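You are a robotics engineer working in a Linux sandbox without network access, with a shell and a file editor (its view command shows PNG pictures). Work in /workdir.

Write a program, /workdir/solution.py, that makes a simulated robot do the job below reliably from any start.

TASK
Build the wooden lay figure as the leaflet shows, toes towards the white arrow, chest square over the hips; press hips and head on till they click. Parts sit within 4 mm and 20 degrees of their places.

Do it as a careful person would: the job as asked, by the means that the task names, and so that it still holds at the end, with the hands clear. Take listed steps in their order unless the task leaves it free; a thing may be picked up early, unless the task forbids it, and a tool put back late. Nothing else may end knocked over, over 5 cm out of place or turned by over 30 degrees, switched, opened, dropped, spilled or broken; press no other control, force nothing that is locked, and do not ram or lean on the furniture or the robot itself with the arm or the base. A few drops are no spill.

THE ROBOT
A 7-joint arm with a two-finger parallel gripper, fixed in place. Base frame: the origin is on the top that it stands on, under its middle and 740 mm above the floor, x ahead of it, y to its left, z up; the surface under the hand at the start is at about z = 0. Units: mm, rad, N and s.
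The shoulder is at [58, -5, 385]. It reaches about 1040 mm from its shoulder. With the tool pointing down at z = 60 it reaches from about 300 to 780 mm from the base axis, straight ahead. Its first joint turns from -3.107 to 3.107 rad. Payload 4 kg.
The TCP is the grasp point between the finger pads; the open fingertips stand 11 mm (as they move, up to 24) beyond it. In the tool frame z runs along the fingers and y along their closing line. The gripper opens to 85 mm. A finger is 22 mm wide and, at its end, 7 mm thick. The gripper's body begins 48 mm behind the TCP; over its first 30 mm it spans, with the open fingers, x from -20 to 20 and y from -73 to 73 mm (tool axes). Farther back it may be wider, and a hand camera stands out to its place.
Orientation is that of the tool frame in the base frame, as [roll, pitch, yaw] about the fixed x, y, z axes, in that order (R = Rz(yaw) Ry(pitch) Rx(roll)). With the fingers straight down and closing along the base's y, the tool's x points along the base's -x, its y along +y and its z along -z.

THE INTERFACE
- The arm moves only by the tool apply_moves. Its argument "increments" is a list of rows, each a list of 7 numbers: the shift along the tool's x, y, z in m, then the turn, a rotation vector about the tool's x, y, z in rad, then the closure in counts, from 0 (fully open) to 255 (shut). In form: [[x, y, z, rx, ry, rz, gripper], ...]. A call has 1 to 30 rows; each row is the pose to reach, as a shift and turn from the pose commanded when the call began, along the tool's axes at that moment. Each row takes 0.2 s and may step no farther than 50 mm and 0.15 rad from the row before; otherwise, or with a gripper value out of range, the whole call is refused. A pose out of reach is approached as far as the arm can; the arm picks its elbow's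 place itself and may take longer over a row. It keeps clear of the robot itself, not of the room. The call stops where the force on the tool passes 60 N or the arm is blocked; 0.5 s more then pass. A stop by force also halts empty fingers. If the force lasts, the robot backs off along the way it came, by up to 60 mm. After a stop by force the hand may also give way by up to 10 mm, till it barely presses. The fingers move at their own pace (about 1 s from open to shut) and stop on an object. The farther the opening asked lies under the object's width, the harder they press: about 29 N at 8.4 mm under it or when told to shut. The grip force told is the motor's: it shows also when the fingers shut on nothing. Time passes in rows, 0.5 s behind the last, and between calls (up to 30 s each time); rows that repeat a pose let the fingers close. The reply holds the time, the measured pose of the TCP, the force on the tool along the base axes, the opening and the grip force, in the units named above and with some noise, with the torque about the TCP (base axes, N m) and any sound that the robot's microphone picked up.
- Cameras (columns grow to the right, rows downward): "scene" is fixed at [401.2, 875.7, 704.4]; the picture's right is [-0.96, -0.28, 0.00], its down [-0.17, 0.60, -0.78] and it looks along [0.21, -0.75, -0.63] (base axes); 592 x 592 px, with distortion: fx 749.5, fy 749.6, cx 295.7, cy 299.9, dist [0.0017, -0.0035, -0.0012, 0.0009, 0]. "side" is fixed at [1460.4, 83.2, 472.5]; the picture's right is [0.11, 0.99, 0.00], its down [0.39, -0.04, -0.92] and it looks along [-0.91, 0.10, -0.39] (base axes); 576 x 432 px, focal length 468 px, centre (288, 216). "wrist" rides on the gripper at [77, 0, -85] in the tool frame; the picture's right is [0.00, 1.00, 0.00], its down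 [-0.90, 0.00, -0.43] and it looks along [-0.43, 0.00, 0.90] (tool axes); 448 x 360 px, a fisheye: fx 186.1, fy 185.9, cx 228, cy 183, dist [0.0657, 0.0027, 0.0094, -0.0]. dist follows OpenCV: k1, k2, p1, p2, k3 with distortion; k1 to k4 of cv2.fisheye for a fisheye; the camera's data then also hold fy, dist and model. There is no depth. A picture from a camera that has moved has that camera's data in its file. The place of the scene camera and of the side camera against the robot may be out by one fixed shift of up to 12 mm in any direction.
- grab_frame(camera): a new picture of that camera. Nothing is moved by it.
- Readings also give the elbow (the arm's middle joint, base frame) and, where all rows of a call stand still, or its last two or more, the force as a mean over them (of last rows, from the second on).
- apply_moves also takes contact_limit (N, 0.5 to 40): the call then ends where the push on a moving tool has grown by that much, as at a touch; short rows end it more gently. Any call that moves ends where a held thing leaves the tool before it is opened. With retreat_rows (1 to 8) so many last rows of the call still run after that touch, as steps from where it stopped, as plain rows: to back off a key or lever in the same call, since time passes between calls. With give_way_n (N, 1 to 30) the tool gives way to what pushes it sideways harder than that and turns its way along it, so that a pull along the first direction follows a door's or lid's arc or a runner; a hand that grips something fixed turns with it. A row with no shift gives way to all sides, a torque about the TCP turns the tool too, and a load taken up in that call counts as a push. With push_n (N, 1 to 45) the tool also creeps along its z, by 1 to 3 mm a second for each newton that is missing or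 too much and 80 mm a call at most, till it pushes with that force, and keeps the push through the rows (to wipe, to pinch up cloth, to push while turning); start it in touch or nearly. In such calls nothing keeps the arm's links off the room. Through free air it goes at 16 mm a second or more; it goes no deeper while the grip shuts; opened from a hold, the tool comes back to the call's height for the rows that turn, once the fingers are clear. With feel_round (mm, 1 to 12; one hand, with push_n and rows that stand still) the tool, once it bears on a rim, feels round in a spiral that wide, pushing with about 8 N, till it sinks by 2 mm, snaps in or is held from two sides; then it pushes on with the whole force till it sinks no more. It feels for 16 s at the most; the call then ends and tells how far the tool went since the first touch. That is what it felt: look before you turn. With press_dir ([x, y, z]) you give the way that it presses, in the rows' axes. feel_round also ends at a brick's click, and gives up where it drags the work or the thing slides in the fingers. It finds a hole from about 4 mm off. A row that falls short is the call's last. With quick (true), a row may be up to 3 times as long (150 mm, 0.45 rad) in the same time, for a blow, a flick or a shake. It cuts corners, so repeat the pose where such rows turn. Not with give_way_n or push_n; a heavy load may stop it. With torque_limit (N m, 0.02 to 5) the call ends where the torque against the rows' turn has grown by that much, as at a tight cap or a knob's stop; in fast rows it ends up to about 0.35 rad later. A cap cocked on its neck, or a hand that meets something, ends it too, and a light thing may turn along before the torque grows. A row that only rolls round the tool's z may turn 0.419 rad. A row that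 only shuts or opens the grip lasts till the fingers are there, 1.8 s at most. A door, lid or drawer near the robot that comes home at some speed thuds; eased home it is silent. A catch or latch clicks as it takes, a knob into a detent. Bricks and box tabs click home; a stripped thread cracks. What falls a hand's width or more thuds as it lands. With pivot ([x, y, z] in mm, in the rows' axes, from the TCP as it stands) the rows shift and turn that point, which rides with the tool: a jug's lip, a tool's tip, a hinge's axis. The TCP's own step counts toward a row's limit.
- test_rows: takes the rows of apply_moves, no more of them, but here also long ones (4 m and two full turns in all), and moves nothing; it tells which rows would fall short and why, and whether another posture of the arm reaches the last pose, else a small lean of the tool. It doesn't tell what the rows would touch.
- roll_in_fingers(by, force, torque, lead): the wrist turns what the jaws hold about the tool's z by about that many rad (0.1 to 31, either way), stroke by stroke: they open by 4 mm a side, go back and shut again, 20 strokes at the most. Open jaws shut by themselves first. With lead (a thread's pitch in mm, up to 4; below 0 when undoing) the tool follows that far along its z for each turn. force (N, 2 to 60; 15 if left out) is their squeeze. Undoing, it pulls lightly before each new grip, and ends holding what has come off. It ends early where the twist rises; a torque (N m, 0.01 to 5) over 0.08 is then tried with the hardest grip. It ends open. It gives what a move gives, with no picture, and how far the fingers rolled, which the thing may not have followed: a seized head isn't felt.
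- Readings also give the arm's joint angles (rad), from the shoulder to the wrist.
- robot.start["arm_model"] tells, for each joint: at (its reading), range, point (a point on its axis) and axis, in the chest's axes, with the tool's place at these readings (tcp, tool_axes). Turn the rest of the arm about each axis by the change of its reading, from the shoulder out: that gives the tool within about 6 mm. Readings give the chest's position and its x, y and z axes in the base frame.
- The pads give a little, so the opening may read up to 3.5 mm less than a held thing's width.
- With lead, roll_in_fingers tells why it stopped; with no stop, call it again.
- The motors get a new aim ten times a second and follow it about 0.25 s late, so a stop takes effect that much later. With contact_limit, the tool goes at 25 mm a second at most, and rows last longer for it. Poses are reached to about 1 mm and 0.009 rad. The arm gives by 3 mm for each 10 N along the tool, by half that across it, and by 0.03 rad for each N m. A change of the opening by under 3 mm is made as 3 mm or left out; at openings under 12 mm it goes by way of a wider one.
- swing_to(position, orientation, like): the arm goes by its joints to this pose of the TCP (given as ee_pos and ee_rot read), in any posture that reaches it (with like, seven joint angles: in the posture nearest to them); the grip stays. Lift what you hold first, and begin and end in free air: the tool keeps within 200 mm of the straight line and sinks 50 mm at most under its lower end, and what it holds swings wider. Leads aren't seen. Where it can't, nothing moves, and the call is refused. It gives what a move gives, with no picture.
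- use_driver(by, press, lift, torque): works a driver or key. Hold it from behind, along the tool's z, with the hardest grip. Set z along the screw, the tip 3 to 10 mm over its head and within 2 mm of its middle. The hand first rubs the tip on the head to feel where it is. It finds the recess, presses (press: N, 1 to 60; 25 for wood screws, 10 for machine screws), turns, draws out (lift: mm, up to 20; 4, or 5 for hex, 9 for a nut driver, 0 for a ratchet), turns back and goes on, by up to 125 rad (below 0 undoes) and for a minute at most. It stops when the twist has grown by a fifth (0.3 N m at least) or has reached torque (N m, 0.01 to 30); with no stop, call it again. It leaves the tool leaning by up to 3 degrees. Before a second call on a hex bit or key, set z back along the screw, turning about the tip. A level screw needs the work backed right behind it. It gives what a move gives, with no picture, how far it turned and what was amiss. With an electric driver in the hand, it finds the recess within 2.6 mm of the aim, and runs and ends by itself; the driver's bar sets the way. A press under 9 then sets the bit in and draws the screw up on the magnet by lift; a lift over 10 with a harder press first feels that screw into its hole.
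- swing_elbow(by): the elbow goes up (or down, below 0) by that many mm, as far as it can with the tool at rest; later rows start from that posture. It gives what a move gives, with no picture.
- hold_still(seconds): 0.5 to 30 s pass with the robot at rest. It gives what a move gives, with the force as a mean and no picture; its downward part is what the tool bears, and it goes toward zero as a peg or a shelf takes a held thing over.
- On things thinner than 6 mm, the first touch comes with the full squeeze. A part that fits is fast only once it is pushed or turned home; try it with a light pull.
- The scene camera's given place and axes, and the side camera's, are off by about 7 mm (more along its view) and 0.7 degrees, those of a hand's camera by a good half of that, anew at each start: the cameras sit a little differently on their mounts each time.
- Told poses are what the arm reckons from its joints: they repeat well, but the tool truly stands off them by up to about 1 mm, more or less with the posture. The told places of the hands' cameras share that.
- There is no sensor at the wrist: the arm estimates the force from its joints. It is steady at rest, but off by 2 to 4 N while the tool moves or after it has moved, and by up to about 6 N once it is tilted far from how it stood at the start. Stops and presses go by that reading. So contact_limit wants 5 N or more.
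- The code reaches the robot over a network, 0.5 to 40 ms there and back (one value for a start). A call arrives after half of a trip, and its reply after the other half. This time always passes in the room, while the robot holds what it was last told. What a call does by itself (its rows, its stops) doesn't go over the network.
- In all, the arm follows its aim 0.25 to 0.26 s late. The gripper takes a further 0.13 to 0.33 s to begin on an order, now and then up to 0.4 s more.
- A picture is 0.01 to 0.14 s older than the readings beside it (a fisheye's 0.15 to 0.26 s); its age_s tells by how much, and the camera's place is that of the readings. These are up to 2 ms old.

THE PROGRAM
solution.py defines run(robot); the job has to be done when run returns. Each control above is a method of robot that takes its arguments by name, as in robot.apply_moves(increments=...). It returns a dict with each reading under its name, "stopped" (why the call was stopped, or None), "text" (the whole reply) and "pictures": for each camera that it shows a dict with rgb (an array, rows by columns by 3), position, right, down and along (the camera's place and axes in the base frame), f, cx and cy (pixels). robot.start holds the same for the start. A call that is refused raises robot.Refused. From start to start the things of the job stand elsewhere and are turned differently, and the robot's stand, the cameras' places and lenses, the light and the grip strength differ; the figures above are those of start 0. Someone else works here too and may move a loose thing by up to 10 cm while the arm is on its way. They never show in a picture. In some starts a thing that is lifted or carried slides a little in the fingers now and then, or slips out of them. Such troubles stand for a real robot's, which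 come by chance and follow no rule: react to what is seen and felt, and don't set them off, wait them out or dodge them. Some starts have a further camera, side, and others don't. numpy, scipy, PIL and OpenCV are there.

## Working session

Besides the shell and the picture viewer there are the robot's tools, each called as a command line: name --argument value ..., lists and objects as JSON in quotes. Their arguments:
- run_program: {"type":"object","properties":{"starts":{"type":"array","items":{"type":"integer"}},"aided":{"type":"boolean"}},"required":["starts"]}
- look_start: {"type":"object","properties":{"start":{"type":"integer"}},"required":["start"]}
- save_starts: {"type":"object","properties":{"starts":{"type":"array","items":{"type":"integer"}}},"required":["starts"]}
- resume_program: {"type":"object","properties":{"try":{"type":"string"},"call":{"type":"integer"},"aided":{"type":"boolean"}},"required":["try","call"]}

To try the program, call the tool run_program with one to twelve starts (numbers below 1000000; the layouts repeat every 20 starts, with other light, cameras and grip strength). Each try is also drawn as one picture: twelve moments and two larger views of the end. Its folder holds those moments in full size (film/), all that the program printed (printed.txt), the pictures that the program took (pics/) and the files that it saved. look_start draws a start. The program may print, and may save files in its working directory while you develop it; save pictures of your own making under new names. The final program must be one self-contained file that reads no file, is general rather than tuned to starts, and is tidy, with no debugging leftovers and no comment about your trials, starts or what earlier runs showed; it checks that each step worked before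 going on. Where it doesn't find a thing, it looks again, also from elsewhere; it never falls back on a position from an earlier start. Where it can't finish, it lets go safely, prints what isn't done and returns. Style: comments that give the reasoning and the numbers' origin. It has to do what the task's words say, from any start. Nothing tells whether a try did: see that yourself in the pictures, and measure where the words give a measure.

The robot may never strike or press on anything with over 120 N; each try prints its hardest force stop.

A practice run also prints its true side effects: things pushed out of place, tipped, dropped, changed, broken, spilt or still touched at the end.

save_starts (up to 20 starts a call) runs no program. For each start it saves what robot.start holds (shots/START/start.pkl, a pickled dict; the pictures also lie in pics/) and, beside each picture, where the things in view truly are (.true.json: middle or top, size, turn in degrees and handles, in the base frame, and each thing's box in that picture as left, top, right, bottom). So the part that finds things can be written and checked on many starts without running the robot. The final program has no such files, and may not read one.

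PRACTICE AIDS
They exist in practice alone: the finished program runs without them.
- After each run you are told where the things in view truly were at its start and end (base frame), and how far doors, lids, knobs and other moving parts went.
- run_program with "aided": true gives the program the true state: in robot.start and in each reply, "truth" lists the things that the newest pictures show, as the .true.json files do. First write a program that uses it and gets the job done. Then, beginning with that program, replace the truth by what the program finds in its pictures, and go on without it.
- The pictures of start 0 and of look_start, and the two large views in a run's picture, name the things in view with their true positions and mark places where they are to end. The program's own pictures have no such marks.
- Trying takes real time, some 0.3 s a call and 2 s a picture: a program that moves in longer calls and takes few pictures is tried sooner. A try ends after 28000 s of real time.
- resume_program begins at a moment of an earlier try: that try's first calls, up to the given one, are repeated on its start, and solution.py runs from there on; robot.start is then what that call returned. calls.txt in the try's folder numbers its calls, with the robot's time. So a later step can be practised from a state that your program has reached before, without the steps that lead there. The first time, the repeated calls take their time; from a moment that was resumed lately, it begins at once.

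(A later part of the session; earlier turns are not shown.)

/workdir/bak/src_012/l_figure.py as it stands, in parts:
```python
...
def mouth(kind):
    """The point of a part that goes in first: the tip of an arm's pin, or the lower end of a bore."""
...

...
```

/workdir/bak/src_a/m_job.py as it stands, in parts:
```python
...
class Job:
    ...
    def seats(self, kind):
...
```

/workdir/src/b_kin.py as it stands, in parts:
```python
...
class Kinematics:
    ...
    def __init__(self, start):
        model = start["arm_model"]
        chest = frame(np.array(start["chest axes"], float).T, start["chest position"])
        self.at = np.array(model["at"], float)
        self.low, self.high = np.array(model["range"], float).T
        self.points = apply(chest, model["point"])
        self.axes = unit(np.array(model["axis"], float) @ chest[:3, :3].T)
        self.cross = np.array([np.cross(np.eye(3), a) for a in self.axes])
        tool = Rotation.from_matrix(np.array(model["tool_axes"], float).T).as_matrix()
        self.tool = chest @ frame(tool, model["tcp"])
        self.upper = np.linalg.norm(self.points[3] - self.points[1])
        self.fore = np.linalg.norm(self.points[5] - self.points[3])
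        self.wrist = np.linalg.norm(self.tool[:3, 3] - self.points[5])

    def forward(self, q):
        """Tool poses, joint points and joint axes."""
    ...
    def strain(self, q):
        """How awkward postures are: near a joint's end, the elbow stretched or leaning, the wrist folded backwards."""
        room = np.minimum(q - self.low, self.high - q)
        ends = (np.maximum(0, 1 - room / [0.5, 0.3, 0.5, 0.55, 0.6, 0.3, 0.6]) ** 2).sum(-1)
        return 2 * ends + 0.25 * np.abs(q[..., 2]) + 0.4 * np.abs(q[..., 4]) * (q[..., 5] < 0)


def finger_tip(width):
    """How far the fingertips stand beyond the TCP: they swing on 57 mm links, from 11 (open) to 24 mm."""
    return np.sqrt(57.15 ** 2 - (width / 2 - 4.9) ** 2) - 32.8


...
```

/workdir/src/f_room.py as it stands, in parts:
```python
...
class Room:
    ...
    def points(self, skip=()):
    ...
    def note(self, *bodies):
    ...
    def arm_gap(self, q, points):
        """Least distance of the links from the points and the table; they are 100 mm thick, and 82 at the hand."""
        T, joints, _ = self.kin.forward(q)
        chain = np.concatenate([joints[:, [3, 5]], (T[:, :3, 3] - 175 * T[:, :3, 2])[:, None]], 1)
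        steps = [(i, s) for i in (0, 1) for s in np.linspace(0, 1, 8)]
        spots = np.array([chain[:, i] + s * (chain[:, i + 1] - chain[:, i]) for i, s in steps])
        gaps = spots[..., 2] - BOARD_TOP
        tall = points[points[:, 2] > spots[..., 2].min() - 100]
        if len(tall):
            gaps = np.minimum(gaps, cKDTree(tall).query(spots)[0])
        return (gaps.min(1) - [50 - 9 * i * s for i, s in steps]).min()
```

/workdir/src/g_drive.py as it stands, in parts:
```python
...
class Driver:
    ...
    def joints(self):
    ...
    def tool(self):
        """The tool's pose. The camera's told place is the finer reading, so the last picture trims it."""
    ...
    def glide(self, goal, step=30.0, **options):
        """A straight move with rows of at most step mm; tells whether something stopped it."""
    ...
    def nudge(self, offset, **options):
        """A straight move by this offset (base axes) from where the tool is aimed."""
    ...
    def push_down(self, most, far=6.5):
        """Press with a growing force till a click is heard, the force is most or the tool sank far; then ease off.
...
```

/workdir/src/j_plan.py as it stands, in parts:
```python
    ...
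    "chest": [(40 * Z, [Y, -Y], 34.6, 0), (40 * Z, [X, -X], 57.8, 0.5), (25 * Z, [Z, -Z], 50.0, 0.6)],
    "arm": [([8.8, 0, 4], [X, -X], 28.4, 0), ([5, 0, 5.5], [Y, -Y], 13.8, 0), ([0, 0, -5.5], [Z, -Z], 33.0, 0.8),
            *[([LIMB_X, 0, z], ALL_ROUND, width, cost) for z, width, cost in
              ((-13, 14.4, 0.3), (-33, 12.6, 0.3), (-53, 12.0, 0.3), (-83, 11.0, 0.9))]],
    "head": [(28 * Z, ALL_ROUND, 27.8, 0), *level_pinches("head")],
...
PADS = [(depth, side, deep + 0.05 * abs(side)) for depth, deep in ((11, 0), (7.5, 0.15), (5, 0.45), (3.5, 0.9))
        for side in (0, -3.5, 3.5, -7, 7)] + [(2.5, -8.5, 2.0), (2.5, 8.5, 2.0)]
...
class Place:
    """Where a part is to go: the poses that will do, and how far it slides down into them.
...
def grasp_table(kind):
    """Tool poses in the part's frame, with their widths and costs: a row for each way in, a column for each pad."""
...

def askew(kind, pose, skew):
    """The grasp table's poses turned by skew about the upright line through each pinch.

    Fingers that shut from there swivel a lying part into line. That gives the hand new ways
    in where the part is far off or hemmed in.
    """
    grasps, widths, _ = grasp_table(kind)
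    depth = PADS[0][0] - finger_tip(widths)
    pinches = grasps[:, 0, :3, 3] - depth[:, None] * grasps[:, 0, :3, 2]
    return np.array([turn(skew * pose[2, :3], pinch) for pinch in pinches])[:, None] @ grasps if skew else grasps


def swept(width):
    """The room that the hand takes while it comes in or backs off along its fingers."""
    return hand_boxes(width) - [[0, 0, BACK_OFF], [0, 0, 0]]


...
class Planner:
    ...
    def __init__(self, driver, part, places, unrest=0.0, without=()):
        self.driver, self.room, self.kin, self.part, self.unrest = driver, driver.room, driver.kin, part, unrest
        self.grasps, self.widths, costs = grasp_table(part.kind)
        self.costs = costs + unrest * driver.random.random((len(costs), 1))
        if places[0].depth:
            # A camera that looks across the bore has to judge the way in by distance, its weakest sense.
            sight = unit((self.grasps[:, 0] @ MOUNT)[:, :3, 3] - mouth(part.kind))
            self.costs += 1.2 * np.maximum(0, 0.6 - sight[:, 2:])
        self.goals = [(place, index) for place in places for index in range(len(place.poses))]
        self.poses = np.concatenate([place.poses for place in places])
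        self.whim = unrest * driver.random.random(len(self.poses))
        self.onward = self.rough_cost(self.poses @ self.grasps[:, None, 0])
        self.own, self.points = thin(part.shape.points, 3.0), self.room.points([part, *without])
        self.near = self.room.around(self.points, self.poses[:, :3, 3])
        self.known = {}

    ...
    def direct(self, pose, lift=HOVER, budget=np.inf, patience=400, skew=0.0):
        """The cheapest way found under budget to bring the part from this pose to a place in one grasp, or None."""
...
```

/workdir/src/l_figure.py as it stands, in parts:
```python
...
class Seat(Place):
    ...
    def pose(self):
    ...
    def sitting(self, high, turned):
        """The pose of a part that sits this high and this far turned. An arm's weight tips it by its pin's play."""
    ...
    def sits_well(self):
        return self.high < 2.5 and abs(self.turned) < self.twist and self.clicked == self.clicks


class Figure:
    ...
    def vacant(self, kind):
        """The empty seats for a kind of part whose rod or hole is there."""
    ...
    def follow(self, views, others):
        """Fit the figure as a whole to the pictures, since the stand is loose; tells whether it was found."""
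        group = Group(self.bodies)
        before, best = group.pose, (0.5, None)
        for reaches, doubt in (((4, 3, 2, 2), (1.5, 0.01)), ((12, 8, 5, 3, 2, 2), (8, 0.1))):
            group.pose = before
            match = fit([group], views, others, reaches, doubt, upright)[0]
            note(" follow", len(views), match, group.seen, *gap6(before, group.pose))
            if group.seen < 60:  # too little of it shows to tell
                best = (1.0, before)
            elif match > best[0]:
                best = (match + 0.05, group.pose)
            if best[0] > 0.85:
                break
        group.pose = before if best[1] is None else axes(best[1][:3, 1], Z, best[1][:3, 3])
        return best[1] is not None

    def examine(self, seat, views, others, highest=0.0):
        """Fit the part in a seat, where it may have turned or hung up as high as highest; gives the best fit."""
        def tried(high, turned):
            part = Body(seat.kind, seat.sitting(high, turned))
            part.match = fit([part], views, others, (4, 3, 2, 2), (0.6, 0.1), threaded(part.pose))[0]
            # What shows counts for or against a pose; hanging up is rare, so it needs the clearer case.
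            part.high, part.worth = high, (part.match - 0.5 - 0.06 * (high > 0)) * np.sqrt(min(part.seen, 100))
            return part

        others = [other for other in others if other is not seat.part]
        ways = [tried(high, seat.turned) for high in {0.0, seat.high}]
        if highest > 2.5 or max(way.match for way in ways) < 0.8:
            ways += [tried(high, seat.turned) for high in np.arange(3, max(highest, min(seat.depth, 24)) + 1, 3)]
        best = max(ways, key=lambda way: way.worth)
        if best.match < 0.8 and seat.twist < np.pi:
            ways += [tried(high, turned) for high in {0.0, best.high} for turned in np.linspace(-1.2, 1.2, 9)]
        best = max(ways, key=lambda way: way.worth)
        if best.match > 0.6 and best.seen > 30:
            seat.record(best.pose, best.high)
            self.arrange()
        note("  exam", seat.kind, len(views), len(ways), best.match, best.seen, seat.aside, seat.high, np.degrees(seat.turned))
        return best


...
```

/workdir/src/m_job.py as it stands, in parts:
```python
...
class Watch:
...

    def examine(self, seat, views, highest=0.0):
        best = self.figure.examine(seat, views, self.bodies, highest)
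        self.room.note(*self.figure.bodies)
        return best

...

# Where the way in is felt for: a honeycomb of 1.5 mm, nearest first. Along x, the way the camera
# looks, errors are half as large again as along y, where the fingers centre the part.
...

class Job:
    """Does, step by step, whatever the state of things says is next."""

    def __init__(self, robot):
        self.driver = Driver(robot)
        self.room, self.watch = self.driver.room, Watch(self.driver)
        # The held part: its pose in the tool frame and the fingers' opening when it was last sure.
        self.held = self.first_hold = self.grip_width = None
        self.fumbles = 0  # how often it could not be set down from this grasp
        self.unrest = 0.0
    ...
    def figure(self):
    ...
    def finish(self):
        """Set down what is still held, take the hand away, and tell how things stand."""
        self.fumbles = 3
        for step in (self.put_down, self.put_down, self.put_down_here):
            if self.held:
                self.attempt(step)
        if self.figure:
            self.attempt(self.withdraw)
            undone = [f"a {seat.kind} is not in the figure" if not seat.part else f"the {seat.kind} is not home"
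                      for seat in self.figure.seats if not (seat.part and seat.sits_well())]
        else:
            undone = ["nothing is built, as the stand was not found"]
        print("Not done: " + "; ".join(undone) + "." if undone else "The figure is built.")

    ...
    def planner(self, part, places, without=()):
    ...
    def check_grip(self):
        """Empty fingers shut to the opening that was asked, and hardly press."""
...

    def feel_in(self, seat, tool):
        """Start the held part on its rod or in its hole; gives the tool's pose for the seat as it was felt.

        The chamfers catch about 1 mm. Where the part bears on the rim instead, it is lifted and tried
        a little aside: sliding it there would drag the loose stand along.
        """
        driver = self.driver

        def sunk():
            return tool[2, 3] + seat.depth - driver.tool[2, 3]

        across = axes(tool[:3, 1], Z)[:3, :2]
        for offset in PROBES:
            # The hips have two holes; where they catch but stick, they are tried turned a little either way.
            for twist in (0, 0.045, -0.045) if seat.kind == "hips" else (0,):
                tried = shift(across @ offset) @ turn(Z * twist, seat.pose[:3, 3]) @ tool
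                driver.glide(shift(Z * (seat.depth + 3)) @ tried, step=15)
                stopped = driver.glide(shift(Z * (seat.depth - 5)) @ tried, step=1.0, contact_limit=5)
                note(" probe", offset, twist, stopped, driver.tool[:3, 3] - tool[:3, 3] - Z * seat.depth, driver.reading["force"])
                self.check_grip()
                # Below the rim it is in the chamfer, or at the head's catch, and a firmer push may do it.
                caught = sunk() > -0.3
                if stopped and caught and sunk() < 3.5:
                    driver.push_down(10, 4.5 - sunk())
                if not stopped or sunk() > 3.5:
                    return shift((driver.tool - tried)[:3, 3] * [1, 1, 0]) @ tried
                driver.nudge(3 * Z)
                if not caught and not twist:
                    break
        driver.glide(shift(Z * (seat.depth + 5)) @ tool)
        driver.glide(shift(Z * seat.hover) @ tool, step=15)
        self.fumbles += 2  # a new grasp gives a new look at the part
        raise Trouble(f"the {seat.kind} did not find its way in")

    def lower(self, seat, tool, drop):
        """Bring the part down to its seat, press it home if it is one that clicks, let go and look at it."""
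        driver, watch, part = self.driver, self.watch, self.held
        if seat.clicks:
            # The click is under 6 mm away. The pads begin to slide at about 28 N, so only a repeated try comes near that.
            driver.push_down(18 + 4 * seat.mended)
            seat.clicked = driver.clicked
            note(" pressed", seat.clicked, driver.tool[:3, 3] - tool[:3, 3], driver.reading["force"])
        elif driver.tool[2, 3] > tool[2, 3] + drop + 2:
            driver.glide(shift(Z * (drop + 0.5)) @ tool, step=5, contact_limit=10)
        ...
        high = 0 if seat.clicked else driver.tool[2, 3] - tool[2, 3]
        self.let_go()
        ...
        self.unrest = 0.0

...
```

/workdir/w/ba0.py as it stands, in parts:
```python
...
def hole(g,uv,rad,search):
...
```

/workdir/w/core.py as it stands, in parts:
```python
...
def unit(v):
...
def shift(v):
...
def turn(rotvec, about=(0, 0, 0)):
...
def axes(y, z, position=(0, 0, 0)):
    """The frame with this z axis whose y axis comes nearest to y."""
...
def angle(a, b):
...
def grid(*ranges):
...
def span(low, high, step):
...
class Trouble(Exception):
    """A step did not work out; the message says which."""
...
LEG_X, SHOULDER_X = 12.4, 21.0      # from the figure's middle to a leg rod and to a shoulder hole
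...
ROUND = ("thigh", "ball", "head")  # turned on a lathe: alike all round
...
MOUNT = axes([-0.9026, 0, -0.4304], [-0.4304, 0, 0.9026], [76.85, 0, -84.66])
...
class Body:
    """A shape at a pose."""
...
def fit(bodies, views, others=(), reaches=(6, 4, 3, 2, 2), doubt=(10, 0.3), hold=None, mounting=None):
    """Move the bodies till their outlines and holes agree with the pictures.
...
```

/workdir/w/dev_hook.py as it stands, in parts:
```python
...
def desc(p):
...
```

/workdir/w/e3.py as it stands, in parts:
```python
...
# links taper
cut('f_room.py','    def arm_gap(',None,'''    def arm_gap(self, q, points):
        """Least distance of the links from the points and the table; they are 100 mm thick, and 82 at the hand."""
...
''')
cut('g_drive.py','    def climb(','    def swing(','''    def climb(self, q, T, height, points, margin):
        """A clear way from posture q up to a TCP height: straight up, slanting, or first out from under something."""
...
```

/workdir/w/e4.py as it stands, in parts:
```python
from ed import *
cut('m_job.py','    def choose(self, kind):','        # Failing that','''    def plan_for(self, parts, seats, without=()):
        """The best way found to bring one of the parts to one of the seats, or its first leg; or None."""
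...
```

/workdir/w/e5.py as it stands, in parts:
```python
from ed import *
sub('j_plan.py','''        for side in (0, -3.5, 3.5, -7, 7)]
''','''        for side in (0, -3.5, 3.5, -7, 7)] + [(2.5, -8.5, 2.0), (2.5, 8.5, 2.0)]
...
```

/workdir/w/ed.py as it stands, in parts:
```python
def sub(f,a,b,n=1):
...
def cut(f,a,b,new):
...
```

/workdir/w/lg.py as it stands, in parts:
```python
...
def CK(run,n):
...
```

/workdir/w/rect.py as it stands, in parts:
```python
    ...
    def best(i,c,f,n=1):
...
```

```bash
cd /workdir/w; export OMP_NUM_THREADS=1 OPENBLAS_NUM_THREADS=1; python - <<'E'
from ed import *
# 1 upper arm, refused postures
cut('f_room.py','        chain = np.concatenate','        gaps = spots','''        chain = np.concatenate([joints[:, [1, 3, 5]], (T[:, :3, 3] - 175 * T[:, :3, 2])[:, None]], 1)
        steps = [(i, s) for i in range(3) for s in np.linspace(0, 1, 8)]
        spots = np.array([chain[:, i] + s * (chain[:, i + 1] - chain[:, i]) for i, s in steps])
''')
sub('f_room.py','[50 - 9 * i * s for i, s in steps]','[50 - 9 * s * (i == 2) for i, s in steps]')
sub('b_kin.py','''        self.wrist = np.linalg.norm(self.tool[:3, 3] - self.points[5])
''','''        self.wrist = np.linalg.norm(self.tool[:3, 3] - self.points[5])
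        self.refused = []  # postures to which the robot would not swing
''')
cut('b_kin.py','        """How awkward postures are','\n\ndef finger_tip','''        """How awkward postures are: near a joint's end or a refused one, the elbow leaning, the wrist folded back."""
        room = np.minimum(q - self.low, self.high - q)
        ends = (np.maximum(0, 1 - room / [0.5, 0.3, 0.5, 0.55, 0.6, 0.3, 0.6]) ** 2).sum(-1)
        refused = sum(np.exp(-np.sum((q - other)[..., :6] ** 2, -1) / 0.5) for other in self.refused)
        return 2 * ends + 3 * refused + 0.25 * np.abs(q[..., 2]) + 0.4 * np.abs(q[..., 4]) * (q[..., 5] < 0)
''')
sub('g_drive.py','''< 0.15:
                raise''','''< 0.15:
                self.kin.refused.append(posture)
                raise''')
# 2 heights
sub('l_figure.py','''        if highest > 2.5 or max(way.match for way in ways) < 0.8:
''','''        if self.may_hang(seat) and (highest > 2.5 or max(way.match for way in ways) < 0.8):
''')
sub('l_figure.py','''        ways = [tried(high, seat.turned) for high in {0.0, seat.high}]
''','''        ways = [tried(high, seat.turned) for high in {0.0, seat.high * self.may_hang(seat)}]
''')
sub('l_figure.py','''    def examine(self, seat''','''    def may_hang(self, seat):
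        """Whether a part could sit too high. It can't once it, or a part over it on the rods, has clicked."""
        return seat.kind == "arm" or not any(other.clicked for other in self.seats[self.seats.index(seat):])

    def examine(self, seat''')
sub('l_figure.py','''        return self.high < 2.5 and abs(self.turned) < self.twist and self.clicked == self.clicks
''','''        """A round part has nothing to catch on: if it is a little high, the next one bears it down."""
        down = self.high < (4 if self.kind in ROUND else 2.5) or not self.figure.may_hang(self)
        return down and abs(self.turned) < self.twist and self.clicked == self.clicks
''')
# 3 yaw
sub('l_figure.py','''        group.pose = before if best[1] is None else axes(best[1][:3, 1], Z, best[1][:3, 3])
        return best[1] is not None
''','''        if best[1] is None:
            group.pose = before
            return False
        # The parts' play on their rods can pass for a turn of 1.5 degrees; only the arrow tells it better.
        like = best[1] if angle(best[1][:3, 1], before[:3, 1]) > 0.026 else before
        alone = Body("stand", axes(like[:3, 1], Z, best[1][:3, 3]))
        fit([alone], views, [other for other in others if other is not self.stand], (3, 2, 2), (1.0, 0.02), upright)
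        group.pose = axes(alone.pose[:3, 1], Z, best[1][:3, 3])
        return True
''')
# 4 feel
cut('m_job.py','# Where the way in is felt for','SKEWS =','')
sub('m_job.py','''class Job:
''','''class Hunch:
    """Where the way in may be: chances over the misses along x and y (mm) and, for two holes, in twist.

    Along x, the way the camera looks, errors are half as large again as along y, where the fingers
    centre the part. A twist counts by how far it shifts a leg's hole.
    """

    def __init__(self, two_holes):
        self.misses = grid(span(-5, 5, 0.4), span(-4, 4, 0.4), span(-1.2, 1.2, 0.4) if two_holes else [0])
        self.chance = (1 + np.sum((self.misses / [1.8, 1.2, 0.6]) ** 2, 1)) ** -2.0
        self.catch = 0.8 if two_holes else 1.0  # mm that the chamfers make up for
        self.neighbours = cKDTree(self.misses).query_ball_point(self.misses, 0.7 * self.catch)

    def likeliest(self):
        return self.misses[np.argmax([self.chance[near].sum() for near in self.neighbours])]

    def rule_out(self, miss):
        self.chance *= 1 - 0.9 * np.exp(-(np.linalg.norm(self.misses - miss, axis=1) / self.catch) ** 4)


class Job:
''')
cut('m_job.py','    def feel_in(self','    def lower(self','''    def feel_in(self, seat, tool):
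        """Start the held part on its rod or in its hole; gives the tool's pose for the seat as it was felt.

        Where the part bears on the rim, it is lifted and tried at the next likeliest spot: sliding
        it there would drag the loose stand along.
        """
        driver, hunch, rims = self.driver, Hunch(seat.kind == "hips"), []
        across = axes(tool[:3, 1], Z)[:3, :2]
        # A catch begins 3.5 mm down the way in. Other parts have to go in by more than they could give in the fingers.
        needed = 3.5 if seat.clicks else 6.5

        def sunk():
            return tool[2, 3] + seat.depth - driver.tool[2, 3]

        def descend():
            driver.glide(shift(Z * (seat.depth - needed - 1.5)) @ tried, step=1.0, contact_limit=5)
            self.check_grip()

        for _ in range(24 if seat.kind == "hips" else 14):
            x, y, twist = hunch.likeliest()
            tried = shift(across @ [x, y]) @ turn(Z * twist / LEG_X, seat.pose[:3, 3]) @ tool
            driver.glide(shift(Z * (seat.depth + 3)) @ tried, step=15)
            descend()
            note(" probe", np.array([x, y, twist]), driver.reading["stopped"] is not None, driver.tool[:3, 3] - tool[:3, 3] - Z * seat.depth, driver.reading["force"])
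            # The arm misses its aim by up to 1 mm, so what counts is where the part really came down.
            hunch.rule_out([*([x, y] + (driver.tool - tried)[:3, 3] @ across), twist])
            rim = np.median(rims) + 0.4 if len(rims) > 2 else -0.3
            rims.append(sunk())
            if rim < sunk() < needed:
                # Below the rim it is in the chamfer, or at the catch, and a firmer push may do it.
                driver.push_down(10 if seat.clicks else 7, 4.5 - min(sunk(), 2.5))
                if seat.clicks and 2.5 < sunk() < needed:
                    driver.push_down(16)
                elif not seat.clicks and sunk() > rims[-1] + 1.5:
                    descend()
                    if sunk() < needed:
                        break  # it gave way in the fingers
            if driver.clicked or sunk() > needed:
                return shift((driver.tool - tried)[:3, 3] * [1, 1, 0]) @ tried
            driver.nudge(Z * (sunk() + 3.5))
        driver.nudge(Z * (sunk() + 5))
        driver.glide(shift(Z * seat.hover) @ tool, step=15)
        self.fumbles += 2  # a new grasp gives a new look at the part
        raise Trouble(f"the {seat.kind} did not find its way in")

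''')
sub('m_job.py','''            driver.push_down(18 + 4 * seat.mended)
''','''            if not driver.clicked:
                driver.push_down(18 + 4 * seat.mended)
''')
sub('m_job.py','''f"a {seat.kind} is not in the figure" if not seat.part else f"the {seat.kind} is not home"''','''f"{seat.kind} {'not home' if seat.part else 'not put on'}"''')
# 5 pinches
sub('j_plan.py','''([5, 0, 5.5], [Y, -Y], 13.8, 0), ([0, 0, -5.5], [Z, -Z], 33.0, 0.8),
''','''([0, 0, -5.5], [Z, -Z], 33.0, 0.8),
            ([5, 0, 5.5], [Y, -Y], 13.8, 0), ([5, 0, 8], [Y, -Y], 13.8, 0.1),
''')
cut('j_plan.py','    grasps, widths, _ = grasp_table(kind)\n    depth','\n\ndef swept','''    grasps = grasp_table(kind)[0]
    if not skew:
        return grasps
    return np.array([turn(skew * pose[2, :3], pinch) for pinch in pinch_points(kind)])[:, None] @ grasps
''')
sub('j_plan.py','''def askew(kind''','''def pinch_points(kind):
    """For each way in, the middle between the pads."""
    grasps, widths, _ = grasp_table(kind)
    return grasps[:, 0, :3, 3] + (finger_tip(widths) - PADS[0][0])[:, None] * grasps[:, 0, :3, 2]


def threading_costs(kind):
    """For each way in, what speaks against it where the part is to go on a rod or into a hole."""
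    grasps = grasp_table(kind)[0][:, 0]
    sight = unit((grasps @ MOUNT)[:, :3, 3] - mouth(kind))
    # A camera that looks across the bore has to judge the way in by distance, its weakest sense.
    costs = 1.2 * np.maximum(0, 0.6 - sight[:, 2])
    if kind == "arm":
        costs += 0.4 * (np.abs(sight[:, 1]) < 0.45 * sight[:, 0])  # the limb hides the pin
    # A push that passes the pinch at a distance turns the part between the pads.
    return costs + 0.07 * np.abs(np.sum(np.cross(pinch_points(kind), Z) * grasps[:, :3, 1], 1))


def askew(kind''')
cut('j_plan.py','            # A camera that looks across the bore has to judge the way in by distance, its weakest sense.\n            sight = unit((self','        self.goals =','''            self.costs += threading_costs(part.kind)[:, None]
''')
E
sh bld.sh; python - <<'E' 2>&1 | grep -v Warn
from lg import *
for two in (False,True):
    h=Hunch(two); o=[]; t=time.time()
    for i in range(24 if two else 14):
        m=h.likeliest(); o.append(str(m.round(1)).replace(' ',',').replace(',,',',')); h.rule_out(m)
    print(' '.join(o),time.time()-t)
for run,n in (('017_start64',918),('017_start64',903),('017_start64',599),('017_start78',533)):
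    job=CK(run,n); job.driver.kin.refused=[]
    seat=[s for s in job.figure.filled if s.kind=='arm'][0]
    for p in (job.planner(seat.part,[Place([seat.sitting(0,0)])]).direct(seat.part.pose,0), job.planner(seat.part,job.figure.vacant('arm')).direct(seat.part.pose,seat.hover)):
        print(run,n,seat.high,seat.turned,desc(p),p and (p.pick.width,p.pick.grasp[:3,3]+finger_tip(14)*p.pick.grasp[:3,2],p.pick.grasp[:3,0]))
E
```

```text
[-0.2,0.,,0.,] [1.,0.,0.] [-1.4,0.,,0.,] [,0.2,-1.2,0.,] [0.2,1.2,0.,] [2.2,0.,0.,] [-1.4,-1.2,0.,] [-1.4,1.2,0.,] [,1.4,-1.2,0.,] [1.4,1.2,0.,] [-2.6,0.,,0.,] [-0.2,0.,,0.,] [,3.,-1.2,0.,] [3.,1.2,0.,] 0.014964103698730469
[-0.2,0.,,0.,] [1.,0.,0.] [-1.,0.,0.] [0.2,0.8,0.,] [,0.2,-0.8,0.,] [-1.,,0.8,0.,] [-1.,-0.8,0.,] [,1.4,-0.8,0.,] [1.4,0.8,0.,] [-2.2,0.,,0.,] [2.2,0.,0.,] [-0.2,-1.6,0.,] [-0.2,1.6,0.,] [,0.2,0.,-0.8] [0.2,0.,0.8] [-1.8,-1.2,0.,] [-1.8,1.2,0.,] [,1.,-1.6,0.,] [1.,1.6,0.,] [-1.4,0.,,0.8] [-1.4,0.,-0.8] [2.6,0.8,0.,] [,2.6,-0.8,0.,] [,1.4,0.,-0.8] 0.1649932861328125
017_start64 918 0.0 -0.3345566630085102 NONE None
017_start64 918 0.0 -0.3345566630085102 NONE None
017_start64 903 15 -0.11389906582049773 NONE None
017_start64 903 15 -0.11389906582049773 c1.2(0.5 0.8) L9,7 d8 o26-14 (np.float64(13.8), array([ 3.56,  0.  , -2.9 ]), array([-0.99,  0.  ,  0.13]))
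017_start64 599 0.0 0.00490202175656276 NONE None
017_start64 599 0.0 0.00490202175656276 NONE None
017_start78 533 0.0 -0.025385933959566644 NONE None
017_start78 533 0.0 -0.025385933959566644 NONE None
```

```bash
cd /workdir; ls; wc -l src/*; ls w | head -80; diff -r bak/src_017 src | head -400
```

```text
__pycache__
bak
pics
runs
shots
solution.py
src
start0
w
    94 src/a_head.py
   125 src/b_kin.py
   216 src/d_shape.py
   277 src/e_view.py
    76 src/f_room.py
   236 src/g_drive.py
   107 src/h_find.py
   186 src/i_parts.py
   332 src/j_plan.py
   123 src/k_survey.py
   146 src/l_figure.py
   622 src/m_job.py
  2540 total
a.png
b.png
ba0.py
bench
bench.py
bld.sh
cal14.pkl
core.py
dbg.py
det.py
dev_hook.py
e1.py
e2.py
e3.py
e4.py
e5.py
ed.py
exp1.py
exp2.py
exp3.py
explore2.py
explore3.py
fin.py
geo.py
ld.py
lg.py
m0.png
m1.png
m2.png
m3.png
mk.sh
mont.py
notes.txt
o1.txt
o2.txt
parts0.pkl
parts1.pkl
parts22.pkl
parts24.pkl
parts27.pkl
parts30.pkl
parts32.pkl
parts39.pkl
pl.py
rect.py
sb.png
sb.py
sh_arm.png
sh_ball.png
sh_chest.png
sh_head.png
sh_hips.png
shapes1.pkl
shp.py
shp1.py
shp2.py
sim.py
sm.py
t1.py
t10.py
t11.py
t12.py
t13.py
t14.py
t2.py
t3.py
t4.py
t5.py
t6.py
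t7.py
t8.py
t9.py
tr.py
tru.py
viz.py
why.py
diff -r bak/src_017/b_kin.py src/b_kin.py
20a21
>         self.refused = []  # postures to which the robot would not swing
73c74
<         """How awkward postures are: near a joint's end, the elbow stretched or leaning, the wrist folded backwards."""
---
>         """How awkward postures are: near a joint's end or a refused one, the elbow leaning, the wrist folded back."""
76c77,78
<         return 2 * ends + 0.25 * np.abs(q[..., 2]) + 0.4 * np.abs(q[..., 4]) * (q[..., 5] < 0)
---
>         refused = sum(np.exp(-np.sum((q - other)[..., :6] ** 2, -1) / 0.5) for other in self.refused)
>         return 2 * ends + 3 * refused + 0.25 * np.abs(q[..., 2]) + 0.4 * np.abs(q[..., 4]) * (q[..., 5] < 0)
diff -r bak/src_017/f_room.py src/f_room.py
67,68c67,68
<         chain = np.concatenate([joints[:, [3, 5]], (T[:, :3, 3] - 175 * T[:, :3, 2])[:, None]], 1)
<         steps = [(i, s) for i in (0, 1) for s in np.linspace(0, 1, 8)]
---
>         chain = np.concatenate([joints[:, [1, 3, 5]], (T[:, :3, 3] - 175 * T[:, :3, 2])[:, None]], 1)
>         steps = [(i, s) for i in range(3) for s in np.linspace(0, 1, 8)]
74c74
<         return (gaps.min(1) - [50 - 9 * i * s for i, s in steps]).min()
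---
>         return (gaps.min(1) - [50 - 9 * s * (i == 2) for i, s in steps]).min()
diff -r bak/src_017/g_drive.py src/g_drive.py
203a204
>                 self.kin.refused.append(posture)
diff -r bak/src_017/j_plan.py src/j_plan.py
25c25,26
<     "arm": [([8.8, 0, 4], [X, -X], 28.4, 0), ([5, 0, 5.5], [Y, -Y], 13.8, 0), ([0, 0, -5.5], [Z, -Z], 33.0, 0.8),
---
>     "arm": [([8.8, 0, 4], [X, -X], 28.4, 0), ([0, 0, -5.5], [Z, -Z], 33.0, 0.8),
>             ([5, 0, 5.5], [Y, -Y], 13.8, 0), ([5, 0, 8], [Y, -Y], 13.8, 0.1),
92a94,111
> def pinch_points(kind):
>     """For each way in, the middle between the pads."""
>     grasps, widths, _ = grasp_table(kind)
>     return grasps[:, 0, :3, 3] + (finger_tip(widths) - PADS[0][0])[:, None] * grasps[:, 0, :3, 2]
> 
> 
> def threading_costs(kind):
>     """For each way in, what speaks against it where the part is to go on a rod or into a hole."""
>     grasps = grasp_table(kind)[0][:, 0]
>     sight = unit((grasps @ MOUNT)[:, :3, 3] - mouth(kind))
>     # A camera that looks across the bore has to judge the way in by distance, its weakest sense.
>     costs = 1.2 * np.maximum(0, 0.6 - sight[:, 2])
>     if kind == "arm":
>         costs += 0.4 * (np.abs(sight[:, 1]) < 0.45 * sight[:, 0])  # the limb hides the pin
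>     # A push that passes the pinch at a distance turns the part between the pads.
>     return costs + 0.07 * np.abs(np.sum(np.cross(pinch_points(kind), Z) * grasps[:, :3, 1], 1))
> 
> 
99,102c118,121
<     grasps, widths, _ = grasp_table(kind)
<     depth = PADS[0][0] - finger_tip(widths)
<     pinches = grasps[:, 0, :3, 3] - depth[:, None] * grasps[:, 0, :3, 2]
<     return np.array([turn(skew * pose[2, :3], pinch) for pinch in pinches])[:, None] @ grasps if skew else grasps
---
>     grasps = grasp_table(kind)[0]
>     if not skew:
>         return grasps
>     return np.array([turn(skew * pose[2, :3], pinch) for pinch in pinch_points(kind)])[:, None] @ grasps
141,143c160
<             # A camera that looks across the bore has to judge the way in by distance, its weakest sense.
<             sight = unit((self.grasps[:, 0] @ MOUNT)[:, :3, 3] - mouth(part.kind))
<             self.costs += 1.2 * np.maximum(0, 0.6 - sight[:, 2:])
---
>             self.costs += threading_costs(part.kind)[:, None]
diff -r bak/src_017/l_figure.py src/l_figure.py
45c45,47
<         return self.high < 2.5 and abs(self.turned) < self.twist and self.clicked == self.clicks
---
>         """A round part has nothing to catch on: if it is a little high, the next one bears it down."""
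>         down = self.high < (4 if self.kind in ROUND else 2.5) or not self.figure.may_hang(self)
>         return down and abs(self.turned) < self.twist and self.clicked == self.clicks
99,100c101,113
<         group.pose = before if best[1] is None else axes(best[1][:3, 1], Z, best[1][:3, 3])
<         return best[1] is not None
---
>         if best[1] is None:
>             group.pose = before
>             return False
>         # The parts' play on their rods can pass for a turn of 1.5 degrees; only the arrow tells it better.
>         like = best[1] if angle(best[1][:3, 1], before[:3, 1]) > 0.026 else before
>         alone = Body("stand", axes(like[:3, 1], Z, best[1][:3, 3]))
>         fit([alone], views, [other for other in others if other is not self.stand], (3, 2, 2), (1.0, 0.02), upright)
>         group.pose = axes(alone.pose[:3, 1], Z, best[1][:3, 3])
>         return True
> 
>     def may_hang(self, seat):
>         """Whether a part could sit too high. It can't once it, or a part over it on the rods, has clicked."""
>         return seat.kind == "arm" or not any(other.clicked for other in self.seats[self.seats.index(seat):])
112,113c125,126
<         ways = [tried(high, seat.turned) for high in {0.0, seat.high}]
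<         if highest > 2.5 or max(way.match for way in ways) < 0.8:
---
>         ways = [tried(high, seat.turned) for high in {0.0, seat.high * self.may_hang(seat)}]
>         if self.may_hang(seat) and (highest > 2.5 or max(way.match for way in ways) < 0.8):
diff -r bak/src_017/m_job.py src/m_job.py
164,166d163
< # Where the way in is felt for: a honeycomb of 1.5 mm, nearest first. Along x, the way the camera
< # looks, errors are half as large again as along y, where the fingers centre the part.
< PROBES = sorted(grid(range(-4, 5), range(-3, 4)) @ [[1.5, 0], [0.75, 1.3]], key=lambda p: np.hypot(p[0], 1.5 * p[1]))[:13]
169a167,186
> class Hunch:
>     """Where the way in may be: chances over the misses along x and y (mm) and, for two holes, in twist.
> 
>     Along x, the way the camera looks, errors are half as large again as along y, where the fingers
>     centre the part. A twist counts by how far it shifts a leg's hole.
>     """
> 
>     def __init__(self, two_holes):
>         self.misses = grid(span(-5, 5, 0.4), span(-4, 4, 0.4), span(-1.2, 1.2, 0.4) if two_holes else [0])
>         self.chance = (1 + np.sum((self.misses / [1.8, 1.2, 0.6]) ** 2, 1)) ** -2.0
>         self.catch = 0.8 if two_holes else 1.0  # mm that the chamfers make up for
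>         self.neighbours = cKDTree(self.misses).query_ball_point(self.misses, 0.7 * self.catch)
> 
>     def likeliest(self):
>         return self.misses[np.argmax([self.chance[near].sum() for near in self.neighbours])]
> 
>     def rule_out(self, miss):
>         self.chance *= 1 - 0.9 * np.exp(-(np.linalg.norm(self.misses - miss, axis=1) / self.catch) ** 4)
> 
> 
214c231
<             undone = [f"a {seat.kind} is not in the figure" if not seat.part else f"the {seat.kind} is not home"
---
>             undone = [f"{seat.kind} {'not home' if seat.part else 'not put on'}"
505,506c522,523
<         The chamfers catch about 1 mm. Where the part bears on the rim instead, it is lifted and tried
<         a little aside: sliding it there would drag the loose stand along.
---
>         Where the part bears on the rim, it is lifted and tried at the next likeliest spot: sliding
>         it there would drag the loose stand along.
508c525,528
<         driver = self.driver
---
>         driver, hunch, rims = self.driver, Hunch(seat.kind == "hips"), []
>         across = axes(tool[:3, 1], Z)[:3, :2]
>         # A catch begins 3.5 mm down the way in. Other parts have to go in by more than they could give in the fingers.
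>         needed = 3.5 if seat.clicks else 6.5
513,531c533,559
<         across = axes(tool[:3, 1], Z)[:3, :2]
<         for offset in PROBES:
<             # The hips have two holes; where they catch but stick, they are tried turned a little either way.
<             for twist in (0, 0.045, -0.045) if seat.kind == "hips" else (0,):
<                 tried = shift(across @ offset) @ turn(Z * twist, seat.pose[:3, 3]) @ tool
<                 driver.glide(shift(Z * (seat.depth + 3)) @ tried, step=15)
<                 stopped = driver.glide(shift(Z * (seat.depth - 5)) @ tried, step=1.0, contact_limit=5)
<                 note(" probe", offset, twist, stopped, driver.tool[:3, 3] - tool[:3, 3] - Z * seat.depth, driver.reading["force"])
<                 self.check_grip()
<                 # Below the rim it is in the chamfer, or at the head's catch, and a firmer push may do it.
<                 caught = sunk() > -0.3
<                 if stopped and caught and sunk() < 3.5:
<                     driver.push_down(10, 4.5 - sunk())
<                 if not stopped or sunk() > 3.5:
<                     return shift((driver.tool - tried)[:3, 3] * [1, 1, 0]) @ tried
<                 driver.nudge(3 * Z)
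<                 if not caught and not twist:
<                     break
<         driver.glide(shift(Z * (seat.depth + 5)) @ tool)
---
>         def descend():
>             driver.glide(shift(Z * (seat.depth - needed - 1.5)) @ tried, step=1.0, contact_limit=5)
>             self.check_grip()
> 
>         for _ in range(24 if seat.kind == "hips" else 14):
>             x, y, twist = hunch.likeliest()
>             tried = shift(across @ [x, y]) @ turn(Z * twist / LEG_X, seat.pose[:3, 3]) @ tool
>             driver.glide(shift(Z * (seat.depth + 3)) @ tried, step=15)
>             descend()
>             note(" probe", np.array([x, y, twist]), driver.reading["stopped"] is not None, driver.tool[:3, 3] - tool[:3, 3] - Z * seat.depth, driver.reading["force"])
>             # The arm misses its aim by up to 1 mm, so what counts is where the part really came down.
>             hunch.rule_out([*([x, y] + (driver.tool - tried)[:3, 3] @ across), twist])
>             rim = np.median(rims) + 0.4 if len(rims) > 2 else -0.3
>             rims.append(sunk())
>             if rim < sunk() < needed:
>                 # Below the rim it is in the chamfer, or at the catch, and a firmer push may do it.
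>                 driver.push_down(10 if seat.clicks else 7, 4.5 - min(sunk(), 2.5))
>                 if seat.clicks and 2.5 < sunk() < needed:
>                     driver.push_down(16)
>                 elif not seat.clicks and sunk() > rims[-1] + 1.5:
>                     descend()
>                     if sunk() < needed:
>                         break  # it gave way in the fingers
>             if driver.clicked or sunk() > needed:
>                 return shift((driver.tool - tried)[:3, 3] * [1, 1, 0]) @ tried
>             driver.nudge(Z * (sunk() + 3.5))
>         driver.nudge(Z * (sunk() + 5))
541c569,570
<             driver.push_down(18 + 4 * seat.mended)
---
>             if not driver.clicked:
>                 driver.push_down(18 + 4 * seat.mended)
```

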